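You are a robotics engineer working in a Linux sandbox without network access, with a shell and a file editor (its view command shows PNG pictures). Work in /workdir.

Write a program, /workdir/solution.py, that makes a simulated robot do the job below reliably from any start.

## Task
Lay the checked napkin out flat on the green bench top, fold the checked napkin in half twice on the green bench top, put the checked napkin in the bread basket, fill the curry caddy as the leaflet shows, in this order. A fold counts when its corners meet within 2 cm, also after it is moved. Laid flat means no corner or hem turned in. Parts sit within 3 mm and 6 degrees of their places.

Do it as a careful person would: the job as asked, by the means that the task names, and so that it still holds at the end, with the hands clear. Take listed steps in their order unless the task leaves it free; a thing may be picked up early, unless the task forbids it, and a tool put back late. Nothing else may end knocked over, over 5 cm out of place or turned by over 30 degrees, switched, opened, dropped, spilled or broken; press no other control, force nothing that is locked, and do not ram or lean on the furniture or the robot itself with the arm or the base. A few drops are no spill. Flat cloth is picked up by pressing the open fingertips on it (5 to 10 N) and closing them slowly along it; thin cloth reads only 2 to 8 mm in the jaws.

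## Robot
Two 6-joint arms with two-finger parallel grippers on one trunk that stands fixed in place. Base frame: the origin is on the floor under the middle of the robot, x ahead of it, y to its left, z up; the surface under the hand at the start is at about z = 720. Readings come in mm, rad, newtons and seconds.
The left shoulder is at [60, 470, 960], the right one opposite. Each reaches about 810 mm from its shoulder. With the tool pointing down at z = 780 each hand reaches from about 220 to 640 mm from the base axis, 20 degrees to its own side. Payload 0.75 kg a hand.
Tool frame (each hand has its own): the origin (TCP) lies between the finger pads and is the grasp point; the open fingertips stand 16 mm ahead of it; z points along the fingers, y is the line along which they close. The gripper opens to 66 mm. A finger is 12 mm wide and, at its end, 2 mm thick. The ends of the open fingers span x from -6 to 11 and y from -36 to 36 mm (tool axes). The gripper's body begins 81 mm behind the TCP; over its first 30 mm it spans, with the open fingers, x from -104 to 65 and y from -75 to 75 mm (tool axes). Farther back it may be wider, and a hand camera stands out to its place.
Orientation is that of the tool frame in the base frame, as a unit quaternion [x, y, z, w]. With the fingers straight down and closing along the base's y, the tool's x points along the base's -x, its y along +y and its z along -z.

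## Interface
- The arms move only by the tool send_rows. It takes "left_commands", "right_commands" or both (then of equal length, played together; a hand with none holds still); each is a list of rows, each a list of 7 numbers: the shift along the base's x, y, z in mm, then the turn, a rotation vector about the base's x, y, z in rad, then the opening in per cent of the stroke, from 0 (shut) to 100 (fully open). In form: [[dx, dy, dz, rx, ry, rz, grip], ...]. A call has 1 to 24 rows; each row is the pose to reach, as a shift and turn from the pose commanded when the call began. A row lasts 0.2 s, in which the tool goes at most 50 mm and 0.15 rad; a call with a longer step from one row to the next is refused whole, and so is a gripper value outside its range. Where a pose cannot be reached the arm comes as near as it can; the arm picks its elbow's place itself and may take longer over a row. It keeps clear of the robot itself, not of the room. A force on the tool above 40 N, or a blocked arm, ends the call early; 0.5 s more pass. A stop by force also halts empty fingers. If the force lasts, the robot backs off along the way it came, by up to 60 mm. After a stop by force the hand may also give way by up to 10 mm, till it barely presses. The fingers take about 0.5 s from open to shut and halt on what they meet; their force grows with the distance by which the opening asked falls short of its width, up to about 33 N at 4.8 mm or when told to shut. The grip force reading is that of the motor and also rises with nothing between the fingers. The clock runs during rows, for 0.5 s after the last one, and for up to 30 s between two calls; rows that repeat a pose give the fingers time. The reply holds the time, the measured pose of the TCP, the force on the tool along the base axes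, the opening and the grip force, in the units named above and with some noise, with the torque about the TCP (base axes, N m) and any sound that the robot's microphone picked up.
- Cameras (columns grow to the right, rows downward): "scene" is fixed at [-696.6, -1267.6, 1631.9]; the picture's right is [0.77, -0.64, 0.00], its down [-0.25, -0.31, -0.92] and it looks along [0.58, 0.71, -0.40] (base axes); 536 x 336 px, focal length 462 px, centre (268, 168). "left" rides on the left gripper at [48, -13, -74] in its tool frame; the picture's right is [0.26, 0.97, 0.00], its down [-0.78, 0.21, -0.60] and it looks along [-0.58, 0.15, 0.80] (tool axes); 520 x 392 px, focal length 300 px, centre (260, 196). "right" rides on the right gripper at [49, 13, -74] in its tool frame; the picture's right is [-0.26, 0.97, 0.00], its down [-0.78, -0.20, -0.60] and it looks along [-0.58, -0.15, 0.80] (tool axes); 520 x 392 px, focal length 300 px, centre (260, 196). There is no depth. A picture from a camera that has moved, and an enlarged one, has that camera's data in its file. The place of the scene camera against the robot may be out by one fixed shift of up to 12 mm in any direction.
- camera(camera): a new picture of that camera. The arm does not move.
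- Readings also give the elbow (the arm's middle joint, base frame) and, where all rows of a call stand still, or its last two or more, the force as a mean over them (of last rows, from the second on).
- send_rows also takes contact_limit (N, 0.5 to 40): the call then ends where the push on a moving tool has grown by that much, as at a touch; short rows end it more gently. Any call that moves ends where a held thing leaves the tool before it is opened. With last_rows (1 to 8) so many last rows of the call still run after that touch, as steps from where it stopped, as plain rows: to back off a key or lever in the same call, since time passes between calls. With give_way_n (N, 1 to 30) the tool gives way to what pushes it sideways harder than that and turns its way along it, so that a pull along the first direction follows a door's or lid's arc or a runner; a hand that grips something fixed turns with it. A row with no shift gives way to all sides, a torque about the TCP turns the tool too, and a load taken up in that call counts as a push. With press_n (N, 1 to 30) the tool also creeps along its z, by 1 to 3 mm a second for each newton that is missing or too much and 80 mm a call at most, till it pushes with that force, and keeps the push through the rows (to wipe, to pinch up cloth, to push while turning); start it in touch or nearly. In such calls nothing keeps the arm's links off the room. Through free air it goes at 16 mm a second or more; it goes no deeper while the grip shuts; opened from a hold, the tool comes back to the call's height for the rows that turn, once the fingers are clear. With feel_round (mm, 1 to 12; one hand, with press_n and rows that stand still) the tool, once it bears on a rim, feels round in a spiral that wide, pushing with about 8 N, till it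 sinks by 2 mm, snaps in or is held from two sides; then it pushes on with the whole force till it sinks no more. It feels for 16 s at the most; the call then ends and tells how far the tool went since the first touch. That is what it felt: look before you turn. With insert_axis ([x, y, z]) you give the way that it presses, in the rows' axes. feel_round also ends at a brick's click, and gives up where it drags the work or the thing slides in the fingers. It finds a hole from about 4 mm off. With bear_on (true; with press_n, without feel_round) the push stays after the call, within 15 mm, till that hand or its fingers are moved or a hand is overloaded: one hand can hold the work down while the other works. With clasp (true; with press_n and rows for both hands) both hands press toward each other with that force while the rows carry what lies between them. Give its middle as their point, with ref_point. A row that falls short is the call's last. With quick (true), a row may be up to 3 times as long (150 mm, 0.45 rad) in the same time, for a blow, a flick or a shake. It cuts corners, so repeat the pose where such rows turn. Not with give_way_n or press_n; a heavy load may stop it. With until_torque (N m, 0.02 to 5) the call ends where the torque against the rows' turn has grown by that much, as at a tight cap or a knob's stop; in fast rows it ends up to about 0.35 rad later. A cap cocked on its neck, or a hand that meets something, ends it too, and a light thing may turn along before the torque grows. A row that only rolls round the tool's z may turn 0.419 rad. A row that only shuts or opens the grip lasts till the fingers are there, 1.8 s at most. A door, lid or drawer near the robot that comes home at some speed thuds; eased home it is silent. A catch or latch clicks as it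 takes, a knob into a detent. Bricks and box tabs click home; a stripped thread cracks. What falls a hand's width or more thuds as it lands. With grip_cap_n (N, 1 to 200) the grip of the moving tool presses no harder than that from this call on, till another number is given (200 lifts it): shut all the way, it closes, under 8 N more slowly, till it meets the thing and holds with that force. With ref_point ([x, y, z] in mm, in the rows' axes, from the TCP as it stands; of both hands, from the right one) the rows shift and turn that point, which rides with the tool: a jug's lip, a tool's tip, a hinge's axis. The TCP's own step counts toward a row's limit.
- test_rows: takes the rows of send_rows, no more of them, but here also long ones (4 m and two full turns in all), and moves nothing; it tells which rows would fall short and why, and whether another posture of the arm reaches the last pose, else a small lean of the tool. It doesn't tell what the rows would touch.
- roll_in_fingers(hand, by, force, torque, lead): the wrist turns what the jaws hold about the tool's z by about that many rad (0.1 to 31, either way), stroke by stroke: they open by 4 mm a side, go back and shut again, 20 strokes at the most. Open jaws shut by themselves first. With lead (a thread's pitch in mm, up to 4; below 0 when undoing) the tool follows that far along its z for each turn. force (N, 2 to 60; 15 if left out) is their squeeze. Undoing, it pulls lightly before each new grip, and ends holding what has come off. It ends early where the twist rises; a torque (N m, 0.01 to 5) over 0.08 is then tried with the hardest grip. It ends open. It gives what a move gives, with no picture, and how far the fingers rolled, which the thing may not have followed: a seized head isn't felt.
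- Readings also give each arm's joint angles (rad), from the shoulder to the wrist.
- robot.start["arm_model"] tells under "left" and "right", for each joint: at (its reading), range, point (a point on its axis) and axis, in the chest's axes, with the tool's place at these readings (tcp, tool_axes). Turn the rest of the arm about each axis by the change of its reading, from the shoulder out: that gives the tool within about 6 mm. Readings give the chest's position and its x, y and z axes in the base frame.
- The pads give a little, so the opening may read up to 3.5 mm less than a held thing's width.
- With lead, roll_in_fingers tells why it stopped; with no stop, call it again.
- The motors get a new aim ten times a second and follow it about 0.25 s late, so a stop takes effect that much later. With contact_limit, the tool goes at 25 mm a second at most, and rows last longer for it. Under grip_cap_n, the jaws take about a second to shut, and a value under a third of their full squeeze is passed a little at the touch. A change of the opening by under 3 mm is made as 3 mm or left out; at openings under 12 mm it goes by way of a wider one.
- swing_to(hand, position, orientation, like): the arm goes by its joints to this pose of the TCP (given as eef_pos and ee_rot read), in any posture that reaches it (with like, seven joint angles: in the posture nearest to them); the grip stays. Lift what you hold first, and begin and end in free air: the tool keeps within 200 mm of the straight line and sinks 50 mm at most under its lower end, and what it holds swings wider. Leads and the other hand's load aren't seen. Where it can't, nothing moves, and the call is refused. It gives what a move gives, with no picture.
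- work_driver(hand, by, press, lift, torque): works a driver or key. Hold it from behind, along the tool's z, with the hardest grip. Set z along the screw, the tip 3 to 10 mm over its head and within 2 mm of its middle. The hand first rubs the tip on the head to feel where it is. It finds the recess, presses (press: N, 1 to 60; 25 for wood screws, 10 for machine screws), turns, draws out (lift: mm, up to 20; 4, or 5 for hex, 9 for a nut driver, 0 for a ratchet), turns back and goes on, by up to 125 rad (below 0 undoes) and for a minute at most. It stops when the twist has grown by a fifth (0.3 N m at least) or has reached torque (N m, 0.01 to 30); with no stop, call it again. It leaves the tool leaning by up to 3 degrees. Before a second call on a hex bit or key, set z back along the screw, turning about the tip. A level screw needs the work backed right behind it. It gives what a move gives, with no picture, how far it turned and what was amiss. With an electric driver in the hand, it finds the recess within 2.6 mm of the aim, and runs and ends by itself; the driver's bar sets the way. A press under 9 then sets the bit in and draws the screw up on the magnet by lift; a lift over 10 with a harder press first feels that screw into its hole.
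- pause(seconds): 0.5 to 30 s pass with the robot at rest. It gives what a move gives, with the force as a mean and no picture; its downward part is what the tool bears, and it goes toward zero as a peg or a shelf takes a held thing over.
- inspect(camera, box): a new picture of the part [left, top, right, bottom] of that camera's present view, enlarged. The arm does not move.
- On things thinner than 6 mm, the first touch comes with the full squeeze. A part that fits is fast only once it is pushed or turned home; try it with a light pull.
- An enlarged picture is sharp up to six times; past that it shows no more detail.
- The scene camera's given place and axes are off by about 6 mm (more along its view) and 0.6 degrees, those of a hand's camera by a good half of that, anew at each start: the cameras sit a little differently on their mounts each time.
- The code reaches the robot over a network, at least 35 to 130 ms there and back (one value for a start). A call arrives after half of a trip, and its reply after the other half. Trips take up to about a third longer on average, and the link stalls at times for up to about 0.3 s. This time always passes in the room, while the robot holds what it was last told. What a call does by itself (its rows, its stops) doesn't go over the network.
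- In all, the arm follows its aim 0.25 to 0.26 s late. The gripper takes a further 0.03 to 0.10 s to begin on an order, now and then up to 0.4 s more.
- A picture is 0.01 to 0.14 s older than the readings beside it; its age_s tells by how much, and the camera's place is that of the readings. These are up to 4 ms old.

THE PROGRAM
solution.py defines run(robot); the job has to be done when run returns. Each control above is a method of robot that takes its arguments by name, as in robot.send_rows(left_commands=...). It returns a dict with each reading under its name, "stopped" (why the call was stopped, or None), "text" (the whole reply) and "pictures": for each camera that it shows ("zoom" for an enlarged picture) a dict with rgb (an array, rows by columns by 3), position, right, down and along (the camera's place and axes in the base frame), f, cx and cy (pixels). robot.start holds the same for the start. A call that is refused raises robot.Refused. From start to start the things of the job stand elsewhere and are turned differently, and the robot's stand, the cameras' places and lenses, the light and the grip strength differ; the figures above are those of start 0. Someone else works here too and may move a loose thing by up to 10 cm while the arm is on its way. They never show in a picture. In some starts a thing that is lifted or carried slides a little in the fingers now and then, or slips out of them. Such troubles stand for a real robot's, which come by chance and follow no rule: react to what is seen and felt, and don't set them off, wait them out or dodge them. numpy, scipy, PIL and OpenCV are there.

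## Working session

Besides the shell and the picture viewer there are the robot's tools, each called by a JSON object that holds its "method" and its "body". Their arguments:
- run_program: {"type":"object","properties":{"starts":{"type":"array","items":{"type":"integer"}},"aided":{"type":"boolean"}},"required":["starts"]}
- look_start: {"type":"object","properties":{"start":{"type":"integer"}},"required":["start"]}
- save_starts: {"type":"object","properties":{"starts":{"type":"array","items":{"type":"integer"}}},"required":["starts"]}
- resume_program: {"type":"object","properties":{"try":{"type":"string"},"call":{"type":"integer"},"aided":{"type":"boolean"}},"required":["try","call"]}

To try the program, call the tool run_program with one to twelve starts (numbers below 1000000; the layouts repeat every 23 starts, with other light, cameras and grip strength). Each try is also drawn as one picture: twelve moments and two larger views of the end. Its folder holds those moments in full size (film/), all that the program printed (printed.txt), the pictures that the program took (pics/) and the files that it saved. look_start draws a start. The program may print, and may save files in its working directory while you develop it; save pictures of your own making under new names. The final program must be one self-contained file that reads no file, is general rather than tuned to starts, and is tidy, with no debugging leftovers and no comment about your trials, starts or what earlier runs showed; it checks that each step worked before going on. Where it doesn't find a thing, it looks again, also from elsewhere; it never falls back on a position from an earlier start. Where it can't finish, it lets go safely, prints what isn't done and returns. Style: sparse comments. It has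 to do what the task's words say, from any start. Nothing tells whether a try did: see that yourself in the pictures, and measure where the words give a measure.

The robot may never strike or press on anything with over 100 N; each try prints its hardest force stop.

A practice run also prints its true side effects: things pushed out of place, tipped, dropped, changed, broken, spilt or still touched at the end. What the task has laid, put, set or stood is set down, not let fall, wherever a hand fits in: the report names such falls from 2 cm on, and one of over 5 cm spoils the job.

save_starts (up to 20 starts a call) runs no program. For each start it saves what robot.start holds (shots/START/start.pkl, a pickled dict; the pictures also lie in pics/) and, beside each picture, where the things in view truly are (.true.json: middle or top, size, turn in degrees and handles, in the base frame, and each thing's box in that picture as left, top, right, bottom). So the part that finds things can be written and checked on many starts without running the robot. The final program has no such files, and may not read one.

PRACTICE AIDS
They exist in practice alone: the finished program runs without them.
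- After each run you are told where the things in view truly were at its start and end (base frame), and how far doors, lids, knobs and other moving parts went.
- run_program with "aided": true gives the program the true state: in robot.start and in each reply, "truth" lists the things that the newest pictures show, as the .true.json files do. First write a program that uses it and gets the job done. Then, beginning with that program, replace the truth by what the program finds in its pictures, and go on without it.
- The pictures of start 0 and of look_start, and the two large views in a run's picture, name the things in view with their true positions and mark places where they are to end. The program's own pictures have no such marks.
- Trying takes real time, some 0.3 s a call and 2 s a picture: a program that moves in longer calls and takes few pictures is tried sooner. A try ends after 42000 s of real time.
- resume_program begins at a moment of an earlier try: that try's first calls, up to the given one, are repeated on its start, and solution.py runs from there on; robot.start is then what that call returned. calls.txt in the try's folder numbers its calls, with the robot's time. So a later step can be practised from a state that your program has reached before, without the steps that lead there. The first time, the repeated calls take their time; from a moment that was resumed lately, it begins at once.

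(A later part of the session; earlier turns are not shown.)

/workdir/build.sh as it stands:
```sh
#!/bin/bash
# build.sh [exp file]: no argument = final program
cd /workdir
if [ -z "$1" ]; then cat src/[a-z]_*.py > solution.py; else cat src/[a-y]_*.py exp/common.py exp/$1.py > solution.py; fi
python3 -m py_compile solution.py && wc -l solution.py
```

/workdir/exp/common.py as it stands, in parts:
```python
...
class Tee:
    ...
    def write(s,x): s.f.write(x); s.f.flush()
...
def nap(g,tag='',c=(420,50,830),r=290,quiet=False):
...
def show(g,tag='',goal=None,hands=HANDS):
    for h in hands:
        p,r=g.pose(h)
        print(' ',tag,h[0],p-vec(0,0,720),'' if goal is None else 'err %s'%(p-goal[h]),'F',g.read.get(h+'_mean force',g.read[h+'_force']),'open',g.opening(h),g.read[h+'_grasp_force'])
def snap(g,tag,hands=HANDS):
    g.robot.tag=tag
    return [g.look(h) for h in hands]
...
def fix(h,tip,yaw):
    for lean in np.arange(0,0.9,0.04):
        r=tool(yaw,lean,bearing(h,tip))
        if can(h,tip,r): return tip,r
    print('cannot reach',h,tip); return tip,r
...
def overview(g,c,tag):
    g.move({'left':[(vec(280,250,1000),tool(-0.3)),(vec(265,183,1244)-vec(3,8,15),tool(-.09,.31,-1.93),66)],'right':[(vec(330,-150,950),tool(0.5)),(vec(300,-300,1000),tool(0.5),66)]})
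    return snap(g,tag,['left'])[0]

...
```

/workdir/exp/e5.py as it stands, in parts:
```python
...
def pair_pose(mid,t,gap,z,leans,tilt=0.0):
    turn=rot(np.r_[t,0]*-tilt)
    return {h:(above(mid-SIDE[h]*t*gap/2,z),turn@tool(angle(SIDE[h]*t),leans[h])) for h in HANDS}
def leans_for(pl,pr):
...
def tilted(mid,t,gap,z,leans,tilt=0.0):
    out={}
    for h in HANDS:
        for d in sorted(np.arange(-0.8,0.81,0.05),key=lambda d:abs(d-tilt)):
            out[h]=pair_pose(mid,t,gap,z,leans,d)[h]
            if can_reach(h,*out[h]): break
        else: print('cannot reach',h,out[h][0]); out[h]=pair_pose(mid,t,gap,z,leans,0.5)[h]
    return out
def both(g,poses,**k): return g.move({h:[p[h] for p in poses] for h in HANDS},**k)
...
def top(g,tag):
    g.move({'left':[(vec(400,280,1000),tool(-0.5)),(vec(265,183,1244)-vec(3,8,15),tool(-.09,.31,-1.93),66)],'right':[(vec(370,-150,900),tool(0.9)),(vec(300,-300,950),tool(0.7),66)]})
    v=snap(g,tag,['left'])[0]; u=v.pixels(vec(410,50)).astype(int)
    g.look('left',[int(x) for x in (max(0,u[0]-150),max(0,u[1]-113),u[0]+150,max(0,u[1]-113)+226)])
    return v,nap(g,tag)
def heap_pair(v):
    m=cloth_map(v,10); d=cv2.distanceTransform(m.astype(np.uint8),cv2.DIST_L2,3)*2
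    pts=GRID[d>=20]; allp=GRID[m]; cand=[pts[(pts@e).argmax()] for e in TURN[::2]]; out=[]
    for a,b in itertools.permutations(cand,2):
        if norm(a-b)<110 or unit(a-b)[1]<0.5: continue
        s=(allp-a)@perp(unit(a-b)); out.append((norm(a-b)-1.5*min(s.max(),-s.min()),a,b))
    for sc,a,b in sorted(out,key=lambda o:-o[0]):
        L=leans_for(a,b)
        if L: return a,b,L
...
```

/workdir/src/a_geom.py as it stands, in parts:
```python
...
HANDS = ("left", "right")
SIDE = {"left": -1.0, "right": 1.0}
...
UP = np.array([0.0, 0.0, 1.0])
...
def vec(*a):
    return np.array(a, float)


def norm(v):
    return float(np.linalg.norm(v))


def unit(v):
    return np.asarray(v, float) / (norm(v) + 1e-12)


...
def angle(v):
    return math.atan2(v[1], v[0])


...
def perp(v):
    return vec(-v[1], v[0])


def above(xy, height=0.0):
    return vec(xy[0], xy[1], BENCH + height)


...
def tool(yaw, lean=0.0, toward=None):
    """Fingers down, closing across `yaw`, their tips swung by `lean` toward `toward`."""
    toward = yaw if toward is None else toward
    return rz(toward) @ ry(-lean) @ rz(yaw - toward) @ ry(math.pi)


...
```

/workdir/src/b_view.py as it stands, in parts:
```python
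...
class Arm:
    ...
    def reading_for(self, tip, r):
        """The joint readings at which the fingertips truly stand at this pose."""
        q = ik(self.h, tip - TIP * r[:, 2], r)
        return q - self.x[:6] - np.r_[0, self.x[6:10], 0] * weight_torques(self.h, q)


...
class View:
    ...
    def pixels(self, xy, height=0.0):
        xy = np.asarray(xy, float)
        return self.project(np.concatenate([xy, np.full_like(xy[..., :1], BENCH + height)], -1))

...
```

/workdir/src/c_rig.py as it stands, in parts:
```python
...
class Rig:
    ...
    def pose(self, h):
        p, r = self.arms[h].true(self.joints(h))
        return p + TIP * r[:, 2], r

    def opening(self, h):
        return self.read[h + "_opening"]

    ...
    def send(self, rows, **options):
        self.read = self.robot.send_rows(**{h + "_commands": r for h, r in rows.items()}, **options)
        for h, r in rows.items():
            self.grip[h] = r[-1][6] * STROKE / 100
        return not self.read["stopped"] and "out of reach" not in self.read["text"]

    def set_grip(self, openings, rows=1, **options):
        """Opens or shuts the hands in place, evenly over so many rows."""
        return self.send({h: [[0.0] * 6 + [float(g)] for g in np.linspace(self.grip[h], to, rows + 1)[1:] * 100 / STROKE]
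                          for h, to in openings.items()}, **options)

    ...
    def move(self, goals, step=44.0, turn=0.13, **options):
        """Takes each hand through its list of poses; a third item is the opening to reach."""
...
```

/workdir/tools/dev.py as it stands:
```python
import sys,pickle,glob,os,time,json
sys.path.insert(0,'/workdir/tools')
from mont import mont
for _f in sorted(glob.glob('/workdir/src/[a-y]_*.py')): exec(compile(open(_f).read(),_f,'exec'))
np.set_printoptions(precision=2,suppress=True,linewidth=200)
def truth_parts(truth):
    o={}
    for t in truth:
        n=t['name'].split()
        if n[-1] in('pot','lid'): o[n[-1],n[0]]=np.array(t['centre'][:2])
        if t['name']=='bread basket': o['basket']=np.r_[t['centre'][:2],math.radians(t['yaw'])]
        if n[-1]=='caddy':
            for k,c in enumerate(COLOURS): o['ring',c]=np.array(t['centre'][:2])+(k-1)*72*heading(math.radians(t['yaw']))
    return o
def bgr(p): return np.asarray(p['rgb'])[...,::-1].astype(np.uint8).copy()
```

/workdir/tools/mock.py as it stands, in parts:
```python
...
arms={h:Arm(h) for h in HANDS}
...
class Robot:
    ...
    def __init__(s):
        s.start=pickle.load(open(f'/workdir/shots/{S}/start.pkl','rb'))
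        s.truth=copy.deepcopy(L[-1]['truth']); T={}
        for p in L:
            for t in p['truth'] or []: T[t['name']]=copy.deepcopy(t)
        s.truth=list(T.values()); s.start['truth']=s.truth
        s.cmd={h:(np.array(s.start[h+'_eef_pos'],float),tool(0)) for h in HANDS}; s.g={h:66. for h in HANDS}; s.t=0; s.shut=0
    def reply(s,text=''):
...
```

View /workdir/view/a.png

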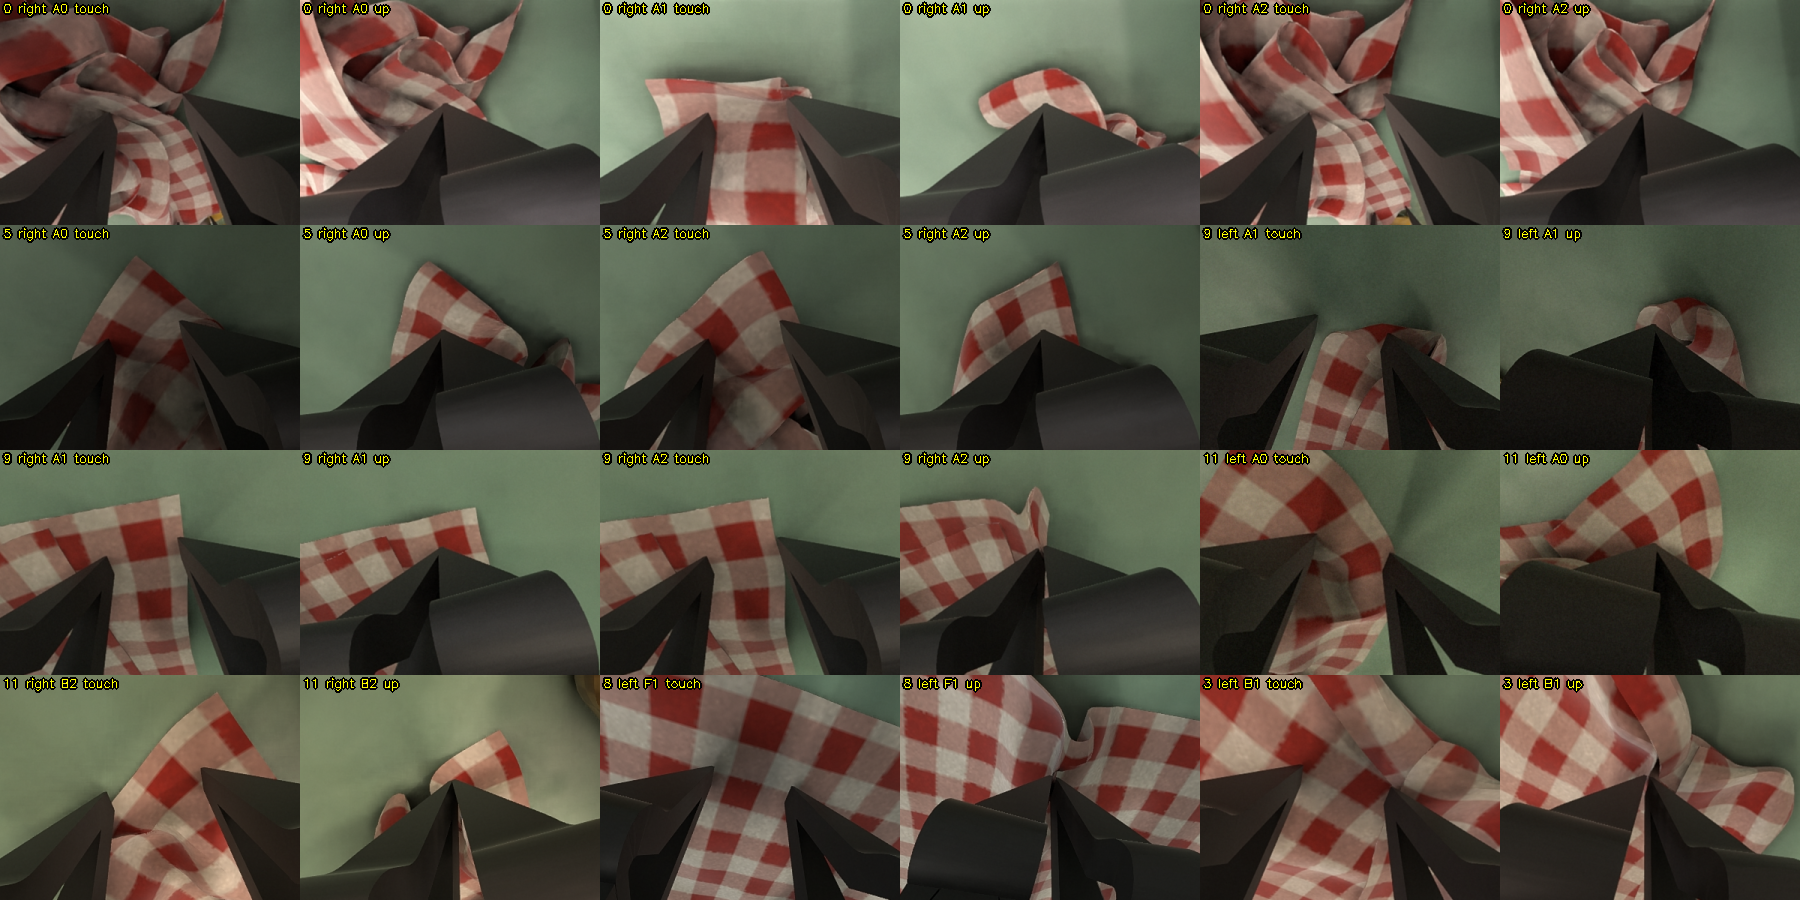

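```bash
cd /workdir
python3 - <<'E'
s=open('/workdir/exp/e5.py').read()
lib=s[:s.index('def heap_pair')]
lib=lib.replace("(vec(265,183,1244)-vec(3,8,15),tool(-.09,.31,-1.93),66)","(vec(275,190,1190),tool(-.09,.31,-1.93),66)").replace("v.pixels(vec(410,50))","v.pixels(vec(420,40))").replace("u[0]-150","u[0]-160").replace("u[0]+150","u[0]+160").replace("u[1]-113","u[1]-120").replace("+226","+241")
lib+='''
def variant(n):
    import fcntl
    if 'mock' in os.getcwd(): return int(os.environ.get('V',0))
    with open('/workdir/exp/counter','r+') as f:
        fcntl.flock(f,fcntl.LOCK_EX); v=int(f.read() or 0); f.seek(0); f.write(str(v+1)); f.truncate()
    print('variant',v%n,time.ctime()); return v%n
def touch(g,hs,press,rows=5):
    g.set_grip({h:g.grip[h] for h in hs},rows,press_n=press,insert_axis=[0,0,-1])
    for h in hs:
        p,r=g.pose(h); g.way[h]=np.where(vec(0,1,1,0,1,0)>0,np.sign(g.arms[h].reading_for(p,r)-g.arms[h].reading_for(p+5*UP,r)),g.way[h])
def pinch3(g,spots,width,tag,press=5,lift=40):
    hs=list(spots)
    g.move({h:[(above(xy,110),r,width)] for h,(xy,r) in spots.items()})
    g.move({h:[(above(xy,50),r),(above(xy,22),r),(above(xy,9),r)] for h,(xy,r) in spots.items()})
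    touch(g,hs,press); show(g,tag+' touch',{h:above(spots[h][0]) for h in hs},hs); snap(g,tag+' touch',hs)
    for _ in range(3):
        w=min(g.opening(h) for h in hs)
        R=[[0,0,-.2*(i%2==0),0,0,0,x/.66] for i,x in enumerate(list(np.arange(w-4,13,-4))+[0,0,0,0])]
        if g.send({h:R for h in hs},press_n=press,insert_axis=[0,0,-1]): break
    g.move({h:[(above(xy,lift),r,0)] for h,(xy,r) in spots.items()},step=20) if not g.grip.update({h:0 for h in hs}) else 0
    show(g,tag+' up',None,hs); snap(g,tag+' up',hs)
    return all(g.opening(h)>0.8 for h in hs)
def unpinch(g,n,width,tag,press=2,hs=HANDS):
    if press: touch(g,hs,press,4)
    show(g,tag+' down',None,hs); snap(g,tag+' down',hs)
    R=[[*(n*x/2),0,0,0,0,x/.66] for x in list(np.linspace(14,width,4))+[width]]
    g.send({h:R for h in hs},**(dict(press_n=press,insert_axis=[0,0,-1]) if press else {})); snap(g,tag+' open',hs)
    g.move({h:[(g.pose(h)[0]+UP*80,g.pose(h)[1])] for h in hs},step=25); snap(g,tag+' released',hs)
def drag(g,a,b,shift):
    L=leans_for(a,b); t=unit(a-b); P=lambda m,z:{h:(*p,30) for h,p in pair_pose(m,t,norm(a-b),z,L).items()}; m=(a+b)/2
    both(g,[P(m,120)]); both(g,[P(m,40),P(m,9)]); touch(g,HANDS,3)
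    g.send({h:[[*(shift*k/4),0,0,0,0,30/.66] for k in (1,2,3,4)] for h in HANDS},press_n=3,insert_axis=[0,0,-1])
    both(g,[P(m+shift,70)]); return nap(g,'dragged')
'''
open('/workdir/exp/lib5.py','w').write(lib)
E
cat > exp/e6.py <<'E'
def body(g):
    V=variant(4); Y=vec(0,1); X=vec(1,0)
    g.move({'left':[(vec(400,250,1000),tool(-0.8))],'right':[(vec(380,-130,900),tool(1.2))]})
    C=drag(g,vec(440,150),vec(440,-80),vec(42,6))[:,:2]
    near=sorted(sorted(C,key=lambda c:c[0])[:2],key=lambda c:-c[1]); far=sorted(sorted(C,key=lambda c:c[0])[2:],key=lambda c:-c[1])
    t=unit(near[0]-near[1]); n=-perp(t); d,w,side=24,30,32
    if V in (0,1):
        a,b=near[0]-t*side+n*d,near[1]+t*side+n*d; L=leans_for(a,b); gap=norm(a-b); m=(a+b)/2
        if not pinch3(g,{h:(p[0][:2],p[1]) for h,p in pair_pose(m,t,gap,0,L).items()},w,'p'): return
        if V==0:
            e=(far[0]+far[1])/2-n*(d+w/2+6)
            both(g,[tilted(m+(e-m)*k,t,gap,z,L) for k,z in ((.25,85),(.5,120),(.75,85),(.95,30),(1,12))],step=22); nap(g,'held')
            snap(g,'down'); g.set_grip({h:30 for h in HANDS}); snap(g,'open'); nap(g,'open')
            both(g,[tilted(e+n*35,t,gap,14,L),tilted(e+n*35,t,gap,80,L)],step=15); snap(g,'released')
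        else:
            c=vec(0,m[1])
            both(g,[tilted(c+X*320,Y,gap,200,L),tilted(c+X*340,Y,gap,305,L),tilted(c+X*300,Y,gap,300,L)],step=28); nap(g,'hang')
            both(g,[tilted(c+X*500,Y,gap,140,L),tilted(c+X*470,Y,gap,125,L)],step=22); C=nap(g,'half'); snap(g,'half')
            f=sorted(sorted(C,key=lambda c:c[2])[:2],key=lambda c:-c[1]); t=unit((f[0]-f[1])[:2]); n=perp(t); e=(f[0]+f[1])[:2]/2-n*(d+w/2)
            both(g,[tilted(e-n*60,t,gap,85,L,-.1),tilted(e-n*12,t,gap,32,L,-.2),tilted(e,t,gap,10,L,-.1)],step=20); nap(g,'held')
            unpinch(g,n,w,'z')
    if V==2:
        m=C.mean(0); gap=250; a,b=m+t*gap/2,m-t*gap/2; L=leans_for(a,b)
        if not pinch3(g,{h:(p[0][:2],p[1]) for h,p in pair_pose(m,t,gap,0,L).items()},30,'p'): return
        both(g,[tilted(m,t,gap,120,L),tilted(m+n*100,t,gap,175,L)],step=22); nap(g,'hang')
        both(g,[tilted(m+n*60,t,gap,135,L,.3),tilted(m,t,gap,115,L,.4)],step=18); nap(g,'swept')
        both(g,[tilted(m-n*60,t,gap,60,L,.4),tilted(m-n*115,t,gap,14,L,.4)],step=20); nap(g,'held')
        snap(g,'down'); g.set_grip({h:20 for h in HANDS}); snap(g,'open')
        g.move({h:[(g.pose(h)[0]+vec(-20,0,60),g.pose(h)[1])] for h in HANDS},step=20); snap(g,'released')
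    if V==3:
        S={};E={}
        for h,c,f in zip(HANDS,near,far):
            i=unit(n+SIDE[h]*t); j=unit(-n+SIDE[h]*t); S[h]=(c+31*i,angle(i)); E[h]=(f+31*j,angle(i)+SIDE[h]*math.pi/2)
        if not pinch3(g,{h:(S[h][0],tool(S[h][1])) for h in HANDS},30,'p'): return
        g.move({h:[fix(h,above(S[h][0]+(E[h][0]-S[h][0])*k,z),S[h][1]+(E[h][1]-S[h][1])*min(1,k*1.2)) for k,z in ((.25,90),(.5,130),(.75,90),(.95,30),(1,12))] for h in HANDS},step=22); nap(g,'held')
        snap(g,'down'); g.set_grip({h:30 for h in HANDS}); snap(g,'open')
        g.move({h:[(g.pose(h)[0]+vec(0,0,70),g.pose(h)[1])] for h in HANDS},step=20); snap(g,'released')
    top(g,'fold1')
E
sed -i 's#exp/common.py exp/$1.py#exp/common.py exp/lib5.py exp/$1.py#' build.sh
sed -i "s/s.shut=0/s.shut=0\n        if os.environ.get('FLAT'):\n            for t in s.truth:\n                if 'own_corners' in t: t['own_corners']=[[590,-128,721],[269,-121,721],[270,207,721],[584,189,721]]/" tools/mock.py
./build.sh e6; echo 0 > exp/counter; for v in 0 1 2 3; do FLAT=1 V=$v python3 tools/mock.py 8 2>&1 | tail -2; grep -E "Error|cannot|line" /tmp/mock_start8/log.txt; done
```

```text
836 solution.py
MOCK near limit right [ 540.2 -105.6  746.8] [ 0.7  1.1  0.7 -0.1  1.2 -0.9]
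mock time 26.700000000000006
MOCK near limit left [298.3 -93.5 784. ] [1.2 1.1 0.6 0.  1.3 1.1]
mock time 36.60000000000001
mock time 28.300000000000004
MOCK near limit right [ 568.3 -116.8  741.9] [ 0.6  1.2  0.7  0.   1.1 -1.8]
mock time 27.900000000000002
```

{"method": "resume_program", "body": {"try": "009_start8", "call": 31, "aided": true}}

```text
start 8: the program ran to its end; ended at 71 s after 17 calls; force stops 0; side effects: none; picture: runs/010_start8/film.png
truly, at the start (base frame, mm): checked napkin middle [462.0, 57.0, 739.0], its own corners [[354.0, 78.0, 721.0], [396.0, -33.0, 725.0], [544.0, -14.0, 721.0], [531.0, 199.0, 721.0]], 28% lying open; green bench top top [590.0, 63.0, 720.0], turned -90.0 degrees; roti basket top [385.0, -232.0, 724.0], turned -89.0 degrees; curry caddy middle [571.0, 323.0, 732.0], turned 23.0 degrees; yellow dhal pot middle [394.0, 492.0, 741.0], turned 61.0 degrees; red curry pot middle [409.0, 266.0, 741.0], turned -93.0 degrees; red pot lid middle [306.0, 451.0, 732.0], turned 118.0 degrees; green chutney pot middle [590.0, 476.0, 741.0], turned -163.0 degrees; green pot lid middle [320.0, 309.0, 732.0], turned 76.0 degrees; bread basket middle [385.0, -232.0, 737.0], turned -89.0 degrees
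truly, at the end (base frame, mm): checked napkin middle [419.0, 35.0, 722.0], its own corners [[577.0, -131.0, 726.0], [262.0, -123.0, 721.0], [252.0, 201.0, 721.0], [572.0, 191.0, 740.0]], 94% lying open; green bench top top [590.0, 63.0, 720.0], turned -90.0 degrees; roti basket top [385.0, -242.0, 724.0], turned -92.0 degrees; curry caddy middle [571.0, 323.0, 732.0], turned 23.0 degrees; yellow dhal pot middle [394.0, 492.0, 741.0], turned 61.0 degrees; yellow pot lid middle [327.0, 208.0, 732.0], turned -109.0 degrees; red curry pot middle [409.0, 266.0, 741.0], turned -93.0 degrees; red pot lid middle [306.0, 451.0, 732.0], turned 118.0 degrees; green chutney pot middle [590.0, 476.0, 741.0], turned -163.0 degrees; green pot lid middle [320.0, 309.0, 732.0], turned 76.0 degrees; bread basket middle [385.0, -242.0, 737.0], turned -92.0 degrees
```

{"method": "resume_program", "body": {"try": "009_start8", "call": 31, "aided": true}}

```text
start 8: the program ran to its end; ended at 74 s after 17 calls; force stops 0; side effects: roti napkin is still touched; picture: runs/011_start8/film.png
truly, at the start (base frame, mm): checked napkin middle [462.0, 57.0, 739.0], its own corners [[354.0, 78.0, 721.0], [396.0, -33.0, 725.0], [544.0, -14.0, 721.0], [531.0, 199.0, 721.0]], 28% lying open; green bench top top [590.0, 63.0, 720.0], turned -90.0 degrees; roti basket top [385.0, -232.0, 724.0], turned -89.0 degrees; curry caddy middle [571.0, 323.0, 732.0], turned 23.0 degrees; yellow dhal pot middle [394.0, 492.0, 741.0], turned 61.0 degrees; red curry pot middle [409.0, 266.0, 741.0], turned -93.0 degrees; red pot lid middle [306.0, 451.0, 732.0], turned 118.0 degrees; green chutney pot middle [590.0, 476.0, 741.0], turned -163.0 degrees; green pot lid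 middle [320.0, 309.0, 732.0], turned 76.0 degrees; bread basket middle [385.0, -232.0, 737.0], turned -89.0 degrees
truly, at the end (base frame, mm): checked napkin middle [413.0, 26.0, 724.0], its own corners [[577.0, -138.0, 727.0], [274.0, -120.0, 735.0], [244.0, 193.0, 721.0], [565.0, 186.0, 740.0]], 95% lying open; green bench top top [590.0, 63.0, 720.0], turned -90.0 degrees; roti basket top [385.0, -242.0, 724.0], turned -92.0 degrees; curry caddy middle [571.0, 323.0, 732.0], turned 23.0 degrees; yellow dhal pot middle [394.0, 492.0, 741.0], turned 61.0 degrees; yellow pot lid middle [327.0, 208.0, 732.0], turned -109.0 degrees; red curry pot middle [409.0, 266.0, 741.0], turned -93.0 degrees; red pot lid middle [306.0, 451.0, 732.0], turned 118.0 degrees; green chutney pot middle [590.0, 476.0, 741.0], turned -163.0 degrees; green pot lid middle [320.0, 309.0, 732.0], turned 76.0 degrees; bread basket middle [385.0, -242.0, 737.0], turned -92.0 degrees
```

{"method": "resume_program", "body": {"try": "009_start8", "call": 31, "aided": true}}

```text
start 8: the program ran to its end; ended at 69 s after 17 calls; force stops 0; side effects: roti napkin is still touched; picture: runs/012_start8/film.png
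truly, at the start (base frame, mm): checked napkin middle [462.0, 57.0, 739.0], its own corners [[354.0, 78.0, 721.0], [396.0, -33.0, 725.0], [544.0, -14.0, 721.0], [531.0, 199.0, 721.0]], 28% lying open; green bench top top [590.0, 63.0, 720.0], turned -90.0 degrees; roti basket top [385.0, -232.0, 724.0], turned -89.0 degrees; curry caddy middle [571.0, 323.0, 732.0], turned 23.0 degrees; yellow dhal pot middle [394.0, 492.0, 741.0], turned 61.0 degrees; red curry pot middle [409.0, 266.0, 741.0], turned -93.0 degrees; red pot lid middle [306.0, 451.0, 732.0], turned 118.0 degrees; green chutney pot middle [590.0, 476.0, 741.0], turned -163.0 degrees; green pot lid middle [320.0, 309.0, 732.0], turned 76.0 degrees; bread basket middle [385.0, -232.0, 737.0], turned -89.0 degrees
truly, at the end (base frame, mm): checked napkin middle [428.0, 46.0, 724.0], its own corners [[594.0, -115.0, 727.0], [270.0, -111.0, 721.0], [282.0, 218.0, 732.0], [559.0, 208.0, 740.0]], 91% lying open; green bench top top [590.0, 63.0, 720.0], turned -90.0 degrees; roti basket top [385.0, -242.0, 724.0], turned -92.0 degrees; curry caddy middle [571.0, 323.0, 732.0], turned 23.0 degrees; yellow dhal pot middle [394.0, 492.0, 741.0], turned 61.0 degrees; yellow pot lid middle [327.0, 208.0, 732.0], turned -109.0 degrees; red curry pot middle [409.0, 266.0, 741.0], turned -93.0 degrees; red pot lid middle [306.0, 451.0, 732.0], turned 118.0 degrees; green chutney pot middle [590.0, 476.0, 741.0], turned -163.0 degrees; green pot lid middle [320.0, 309.0, 732.0], turned 76.0 degrees; bread basket middle [385.0, -242.0, 737.0], turned -92.0 degrees; leaflet middle [811.0, 355.0, 853.0], turned -88.0 degrees
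```

{"method": "resume_program", "body": {"try": "009_start8", "call": 31, "aided": true}}

```text
start 8: the program ran to its end; ended at 70 s after 17 calls; force stops 0; side effects: roti napkin is still touched; picture: runs/013_start8/film.png
truly, at the start (base frame, mm): checked napkin middle [462.0, 57.0, 739.0], its own corners [[354.0, 78.0, 721.0], [396.0, -33.0, 725.0], [544.0, -14.0, 721.0], [531.0, 199.0, 721.0]], 28% lying open; green bench top top [590.0, 63.0, 720.0], turned -90.0 degrees; roti basket top [385.0, -232.0, 724.0], turned -89.0 degrees; curry caddy middle [571.0, 323.0, 732.0], turned 23.0 degrees; yellow dhal pot middle [394.0, 492.0, 741.0], turned 61.0 degrees; red curry pot middle [409.0, 266.0, 741.0], turned -93.0 degrees; red pot lid middle [306.0, 451.0, 732.0], turned 118.0 degrees; green chutney pot middle [590.0, 476.0, 741.0], turned -163.0 degrees; green pot lid middle [320.0, 309.0, 732.0], turned 76.0 degrees; bread basket middle [385.0, -232.0, 737.0], turned -89.0 degrees
truly, at the end (base frame, mm): checked napkin middle [415.0, 36.0, 724.0], its own corners [[575.0, -134.0, 727.0], [246.0, -114.0, 722.0], [256.0, 208.0, 762.0], [566.0, 190.0, 740.0]], 92% lying open; green bench top top [590.0, 63.0, 720.0], turned -90.0 degrees; roti basket top [386.0, -245.0, 724.0], turned -91.0 degrees; curry caddy middle [571.0, 323.0, 732.0], turned 23.0 degrees; yellow dhal pot middle [394.0, 492.0, 741.0], turned 61.0 degrees; yellow pot lid middle [327.0, 208.0, 732.0], turned -109.0 degrees; red curry pot middle [409.0, 266.0, 741.0], turned -93.0 degrees; red pot lid middle [306.0, 451.0, 732.0], turned 118.0 degrees; green chutney pot middle [590.0, 476.0, 741.0], turned -163.0 degrees; green pot lid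 middle [320.0, 309.0, 732.0], turned 76.0 degrees; bread basket middle [386.0, -245.0, 737.0], turned -91.0 degrees
```

```bash
cd /workdir; for d in $(ls -d runs/01*); do echo == $d; grep -vE " touch " $d/log.txt | cut -c1-140; done
```

```text
== runs/010_start8
variant 0 Tue Dec 29 07:05:05 2026
NAP dragged call 8 t=60 [[572, -135, 6], [261, -122, 1], [259, 207, 1], [577, 185, 19]] 0.95 19.0 sides [311. 329. 319. 320.]
   call 15 t=70.4 ['stopped in row 2 (left hand): the held thing left the tool; the commanded pose is now the measured one']
  p up l [279.2 177.7  35.8]  F [-0.7, 0.5, -1.3] open 0.0 25.1
  p up r [280.8 -95.2  32.8]  F [1.0, 0.5, -0.5] open 0.0 26.1
== runs/011_start8
variant 1 Tue Dec 29 07:08:48 2026
NAP dragged call 8 t=59 [[565, -138, 6], [262, -122, 1], [260, 208, 1], [579, 181, 19]] 0.94 19.0 sides [303. 330. 321. 320.]
  p up l [280.9 178.1  35.4]  F [1.2, -2.3, -1.5] open 0.0 25.1
  p up r [282.9 -94.8  32.1]  F [1.7, 1.4, -2.9] open 1.4 33.5
== runs/012_start8
variant 2 Tue Dec 29 07:15:53 2026
NAP dragged call 8 t=59 [[570, -136, 6], [261, -121, 1], [260, 209, 1], [579, 184, 19]] 0.94 19.0 sides [309. 330. 320. 320.]
  p up l [411.6 166.1  28.5]  F [-0.6, 0.7, -3.8] open 7.8 27.2
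  p up r [407.9 -94.9  27.3]  F [0.2, -0.6, -3.0] open 0.0 26.1
== runs/013_start8
variant 3 Tue Dec 29 07:20:06 2026
NAP dragged call 8 t=59 [[570, -136, 6], [261, -122, 1], [259, 208, 1], [578, 184, 19]] 0.95 19.0 sides [309. 330. 320. 320.]
  p up l [276.4 188.6  34.7]  F [0.9, -2.0, -1.6] open 1.8 32.3
  p up r [ 278.  -106.9   32.3]  F [0.7, -0.1, -2.8] open 0.0 26.3
```

```bash
cd /workdir && ls && wc -l src/* exp/*
```

```text
__pycache__
build.sh
cal006.pkl
exp
pics
runs
shots
solution.py
src
start0
tools
view
  130 src/a_geom.py
  356 src/b_view.py
  108 src/c_rig.py
  148 src/core0.py
  101 exp/common.py
    0 exp/counter
   18 exp/e1.py
   26 exp/e2.py
   21 exp/e3.py
   63 exp/e4.py
  117 exp/e5.py
   38 exp/e6.py
  103 exp/lib5.py
 1229 total
```

```bash
cd /workdir && cat src/a_geom.py src/c_rig.py
```

```text
"""Lays out and folds the napkin, puts it in the basket, then fills the curry caddy."""
import itertools
import math

import cv2
import numpy as np
from scipy import ndimage
from scipy.optimize import least_squares
from scipy.spatial.transform import Rotation

HANDS = ("left", "right")
SIDE = {"left": -1.0, "right": 1.0}
BENCH = 720.0
TIP = 16.0
UP = np.array([0.0, 0.0, 1.0])


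class Failed(Exception):
    pass


# ---------------------------------------------------------------- geometry

def vec(*a):
    return np.array(a, float)


def norm(v):
    return float(np.linalg.norm(v))


def unit(v):
    return np.asarray(v, float) / (norm(v) + 1e-12)


def heading(a):
    return vec(math.cos(a), math.sin(a))


def angle(v):
    return math.atan2(v[1], v[0])


def wrap(a, period=2 * math.pi):
    return (a + period / 2) % period - period / 2


def perp(v):
    return vec(-v[1], v[0])


def above(xy, height=0.0):
    return vec(xy[0], xy[1], BENCH + height)


def rot(v):
    return cv2.Rodrigues(np.asarray(v, float))[0]


def rotvec(m):
    return Rotation.from_matrix(m).as_rotvec()


def rz(a):
    c, s = math.cos(a), math.sin(a)
    return np.array([[c, -s, 0], [s, c, 0], [0, 0, 1.0]])


def ry(a):
    c, s = math.cos(a), math.sin(a)
    return np.array([[c, 0, s], [0, 1.0, 0], [-s, 0, c]])


def tool(yaw, lean=0.0, toward=None):
    """Fingers down, closing across `yaw`, their tips swung by `lean` toward `toward`."""
    toward = yaw if toward is None else toward
    return rz(toward) @ ry(-lean) @ rz(yaw - toward) @ ry(math.pi)


# ---------------------------------------------------------------- arm model

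LOW = vec(-3.054, -1.815, 0.035, -3.054, -1.833, -3.054)
HIGH = vec(3.054, 1.222, 3.107, 3.054, 2.199, 3.054)
UPPER, BEND, FORE, HAND = 305.9, 0.1963, 300.0, 200.0


def shoulder(h):
    return vec(60, -470 * SIDE[h], 960)


def bearing(h, p):
    return angle(np.asarray(p)[:2] - shoulder(h)[:2])


def chain(h, q):
    """Elbow, wrist, TCP, forearm frame, wrist frame and tool frame at joint angles q."""
    s = SIDE[h]
    base = rz(s * q[0])
    fore = base @ ry(q[1] + q[2])
    rolled = fore @ rz(s * q[3])
    r = rolled @ ry(q[4]) @ rz(s * q[5])
    elbow = shoulder(h) + UPPER * (base @ ry(q[1] + BEND))[:, 2]
    wrist = elbow + FORE * fore[:, 2]
    return elbow, wrist, wrist + HAND * r[:, 2], fore, rolled, r


def ik(h, p, r):
    s = SIDE[h]
    w = p - HAND * r[:, 2] - shoulder(h)
    c = (w @ w - UPPER ** 2 - FORE ** 2) / (2 * UPPER * FORE)
    e = math.acos(max(-1.0, min(1.0, c)))
    up = math.atan2(math.hypot(w[0], w[1]), w[2]) - math.atan2(FORE * math.sin(e), UPPER + FORE * math.cos(e))
    m = (rz(angle(w)) @ ry(up + e)).T @ r
    return vec(s * angle(w), up - BEND, e + BEND, s * math.atan2(m[1, 2], m[0, 2]),
               math.acos(max(-1.0, min(1.0, m[2, 2]))), s * math.atan2(m[2, 1], -m[2, 0]))


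def reachable(h, p, r, elbow=0.55):
    q = ik(h, p, r)
    return bool((q > LOW + 0.08).all() and (q < HIGH - 0.08).all() and q[2] > elbow and q[4] > 0.3)


def weight_torques(h, q):
    elbow, wrist, _, fore, rolled, r = chain(h, q)
    s = shoulder(h)
    hand = wrist + 85 * r[:, 2]
    lever = [(0, UP), (0.8 * (elbow - s) / 2 + 0.7 * ((elbow + wrist) / 2 - s) + 0.9 * (hand - s), fore[:, 1]),
             (0.7 * (wrist - elbow) / 2 + 0.9 * (hand - elbow), fore[:, 1]),
             (0.9 * (hand - wrist), SIDE[h] * fore[:, 2]), (0.9 * (hand - wrist), rolled[:, 1])]
    return vec(0, *[(a[0] * x[1] - a[1] * x[0]) * -0.00981 for a, x in lever[1:]], 0)


# ---------------------------------------------------------------- moving the hands

STROKE = 66.0
# how far each joint trails its aim through friction
TRAIL = np.radians([0.33, 0.38, 0.25, 0.3, 0.2, 0.2])


class Rig:
    """Moves the fingertips to true poses. A pose is (tip, rotation); openings are in mm."""

    def __init__(self, robot):
        self.robot = robot
        self.read = robot.start
        self.arms = {h: Arm(h) for h in HANDS}
        self.grip = {h: STROKE for h in HANDS}
        self.way = {h: np.zeros(6) for h in HANDS}
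        self.tint = {h: None for h in HANDS}

    def joints(self, h):
        r = Rotation.from_quat(self.read[h + "_ee_rot"]).as_matrix()
        return ik(h, np.asarray(self.read[h + "_eef_pos"], float), r)

    def pose(self, h):
        p, r = self.arms[h].true(self.joints(h))
        return p + TIP * r[:, 2], r

    def opening(self, h):
        return self.read[h + "_opening"]

    def look(self, h, box=None):
        reply = self.robot.camera(camera=h) if box is None else self.robot.inspect(camera=h, box=box)
        view = View(self.arms[h], next(iter(reply["pictures"].values())), self.tint[h])
        if box is None:
            self.tint[h] = view.tint
        return view

    def send(self, rows, **options):
        self.read = self.robot.send_rows(**{h + "_commands": r for h, r in rows.items()}, **options)
        for h, r in rows.items():
            self.grip[h] = r[-1][6] * STROKE / 100
        return not self.read["stopped"] and "out of reach" not in self.read["text"]

    def set_grip(self, openings, rows=1, **options):
        """Opens or shuts the hands in place, evenly over so many rows."""
        return self.send({h: [[0.0] * 6 + [float(g)] for g in np.linspace(self.grip[h], to, rows + 1)[1:] * 100 / STROKE]
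                          for h, to in openings.items()}, **options)

    def follow(self, paths, **options):
        """Plays a list of (tip, rotation, opening) for each hand, one a row."""
        for first in range(0, len(next(iter(paths.values()))), 24):
            rows = {}
            for h, path in paths.items():
                q = self.joints(h)
                start = chain(h, q + TRAIL * self.way[h])
                rows[h] = []
                last = np.zeros(6)
                for tip, r, opening in path[first:first + 24]:
                    to = self.arms[h].reading_for(tip, r)
                    self.way[h] = np.clip(self.way[h] + (to - q) / 0.001, -1, 1)
                    q = to
                    aim = chain(h, q + TRAIL * self.way[h])
                    step = np.r_[aim[2] - start[2], rotvec(aim[5] @ start[5].T)] - last
                    last = last + step / max(1.0, norm(step[:3]) / 49.5, norm(step[3:]) / 0.148)
                    rows[h].append([*map(float, last), float(np.clip(opening * 100 / STROKE, 0, 100))])
            if not self.send(rows, **options):
                return False
        return True

    def move(self, goals, step=44.0, turn=0.13, **options):
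        """Takes each hand through its list of poses; a third item is the opening to reach."""
        paths = {h: [] for h in goals}
        at = {h: (*self.pose(h), self.grip[h]) for h in goals}
        for leg in zip(*goals.values()):
            to = {h: (*g, at[h][2])[:3] for h, g in zip(goals, leg)}
            spin = {h: rotvec(to[h][1] @ at[h][1].T) for h in goals}
            count = math.ceil(max(max((norm(to[h][0] - at[h][0] - TIP * (to[h][1] - at[h][1])[:, 2])) / step,
                                      norm(spin[h]) / turn, 0.1) for h in goals))
            for h in goals:
                (p0, r0, g0), (p1, _, g1) = at[h], to[h]
                paths[h] += [(p0 + (p1 - p0) * t, rot(spin[h] * t) @ r0, g0 + (g1 - g0) * t)
                             for t in np.arange(1, count + 1) / count]
            at = to
        return self.follow(paths, **options)

    def go(self, h, *poses, **options):
        return self.move({h: poses}, **options)


# balls that cover a hand: place from the fingertips in tool axes, and radius
BALLS = np.array([[x, y, -120, 30] for x in (-76, -20, 37) for y in (-47, 0, 47)]
                 + [[3, y, z, 22] for y in (-18, 18) for z in (-30, -70)] + [[0, 0, -170, 55], [0, 0, -220, 55]], float)


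def hand_balls(h, tip, r):
    elbow, wrist = chain(h, ik(h, tip - TIP * r[:, 2], r))[:2]
    forearm = [[*(wrist + (elbow - wrist) * t), 45] for t in (0.25, 0.5, 0.75, 1)]
    return np.vstack([np.c_[tip + BALLS[:, :3] @ r.T, BALLS[:, 3]], forearm])


def hands_apart(left, right):
    a, b = hand_balls("left", *left[:2]), hand_balls("right", *right[:2])
    return float((np.linalg.norm(a[:, None, :3] - b[:, :3], axis=2) - a[:, 3:] - b[:, 3]).min())


def can_reach(h, tip, r):
    return reachable(h, tip - TIP * r[:, 2], r)
```

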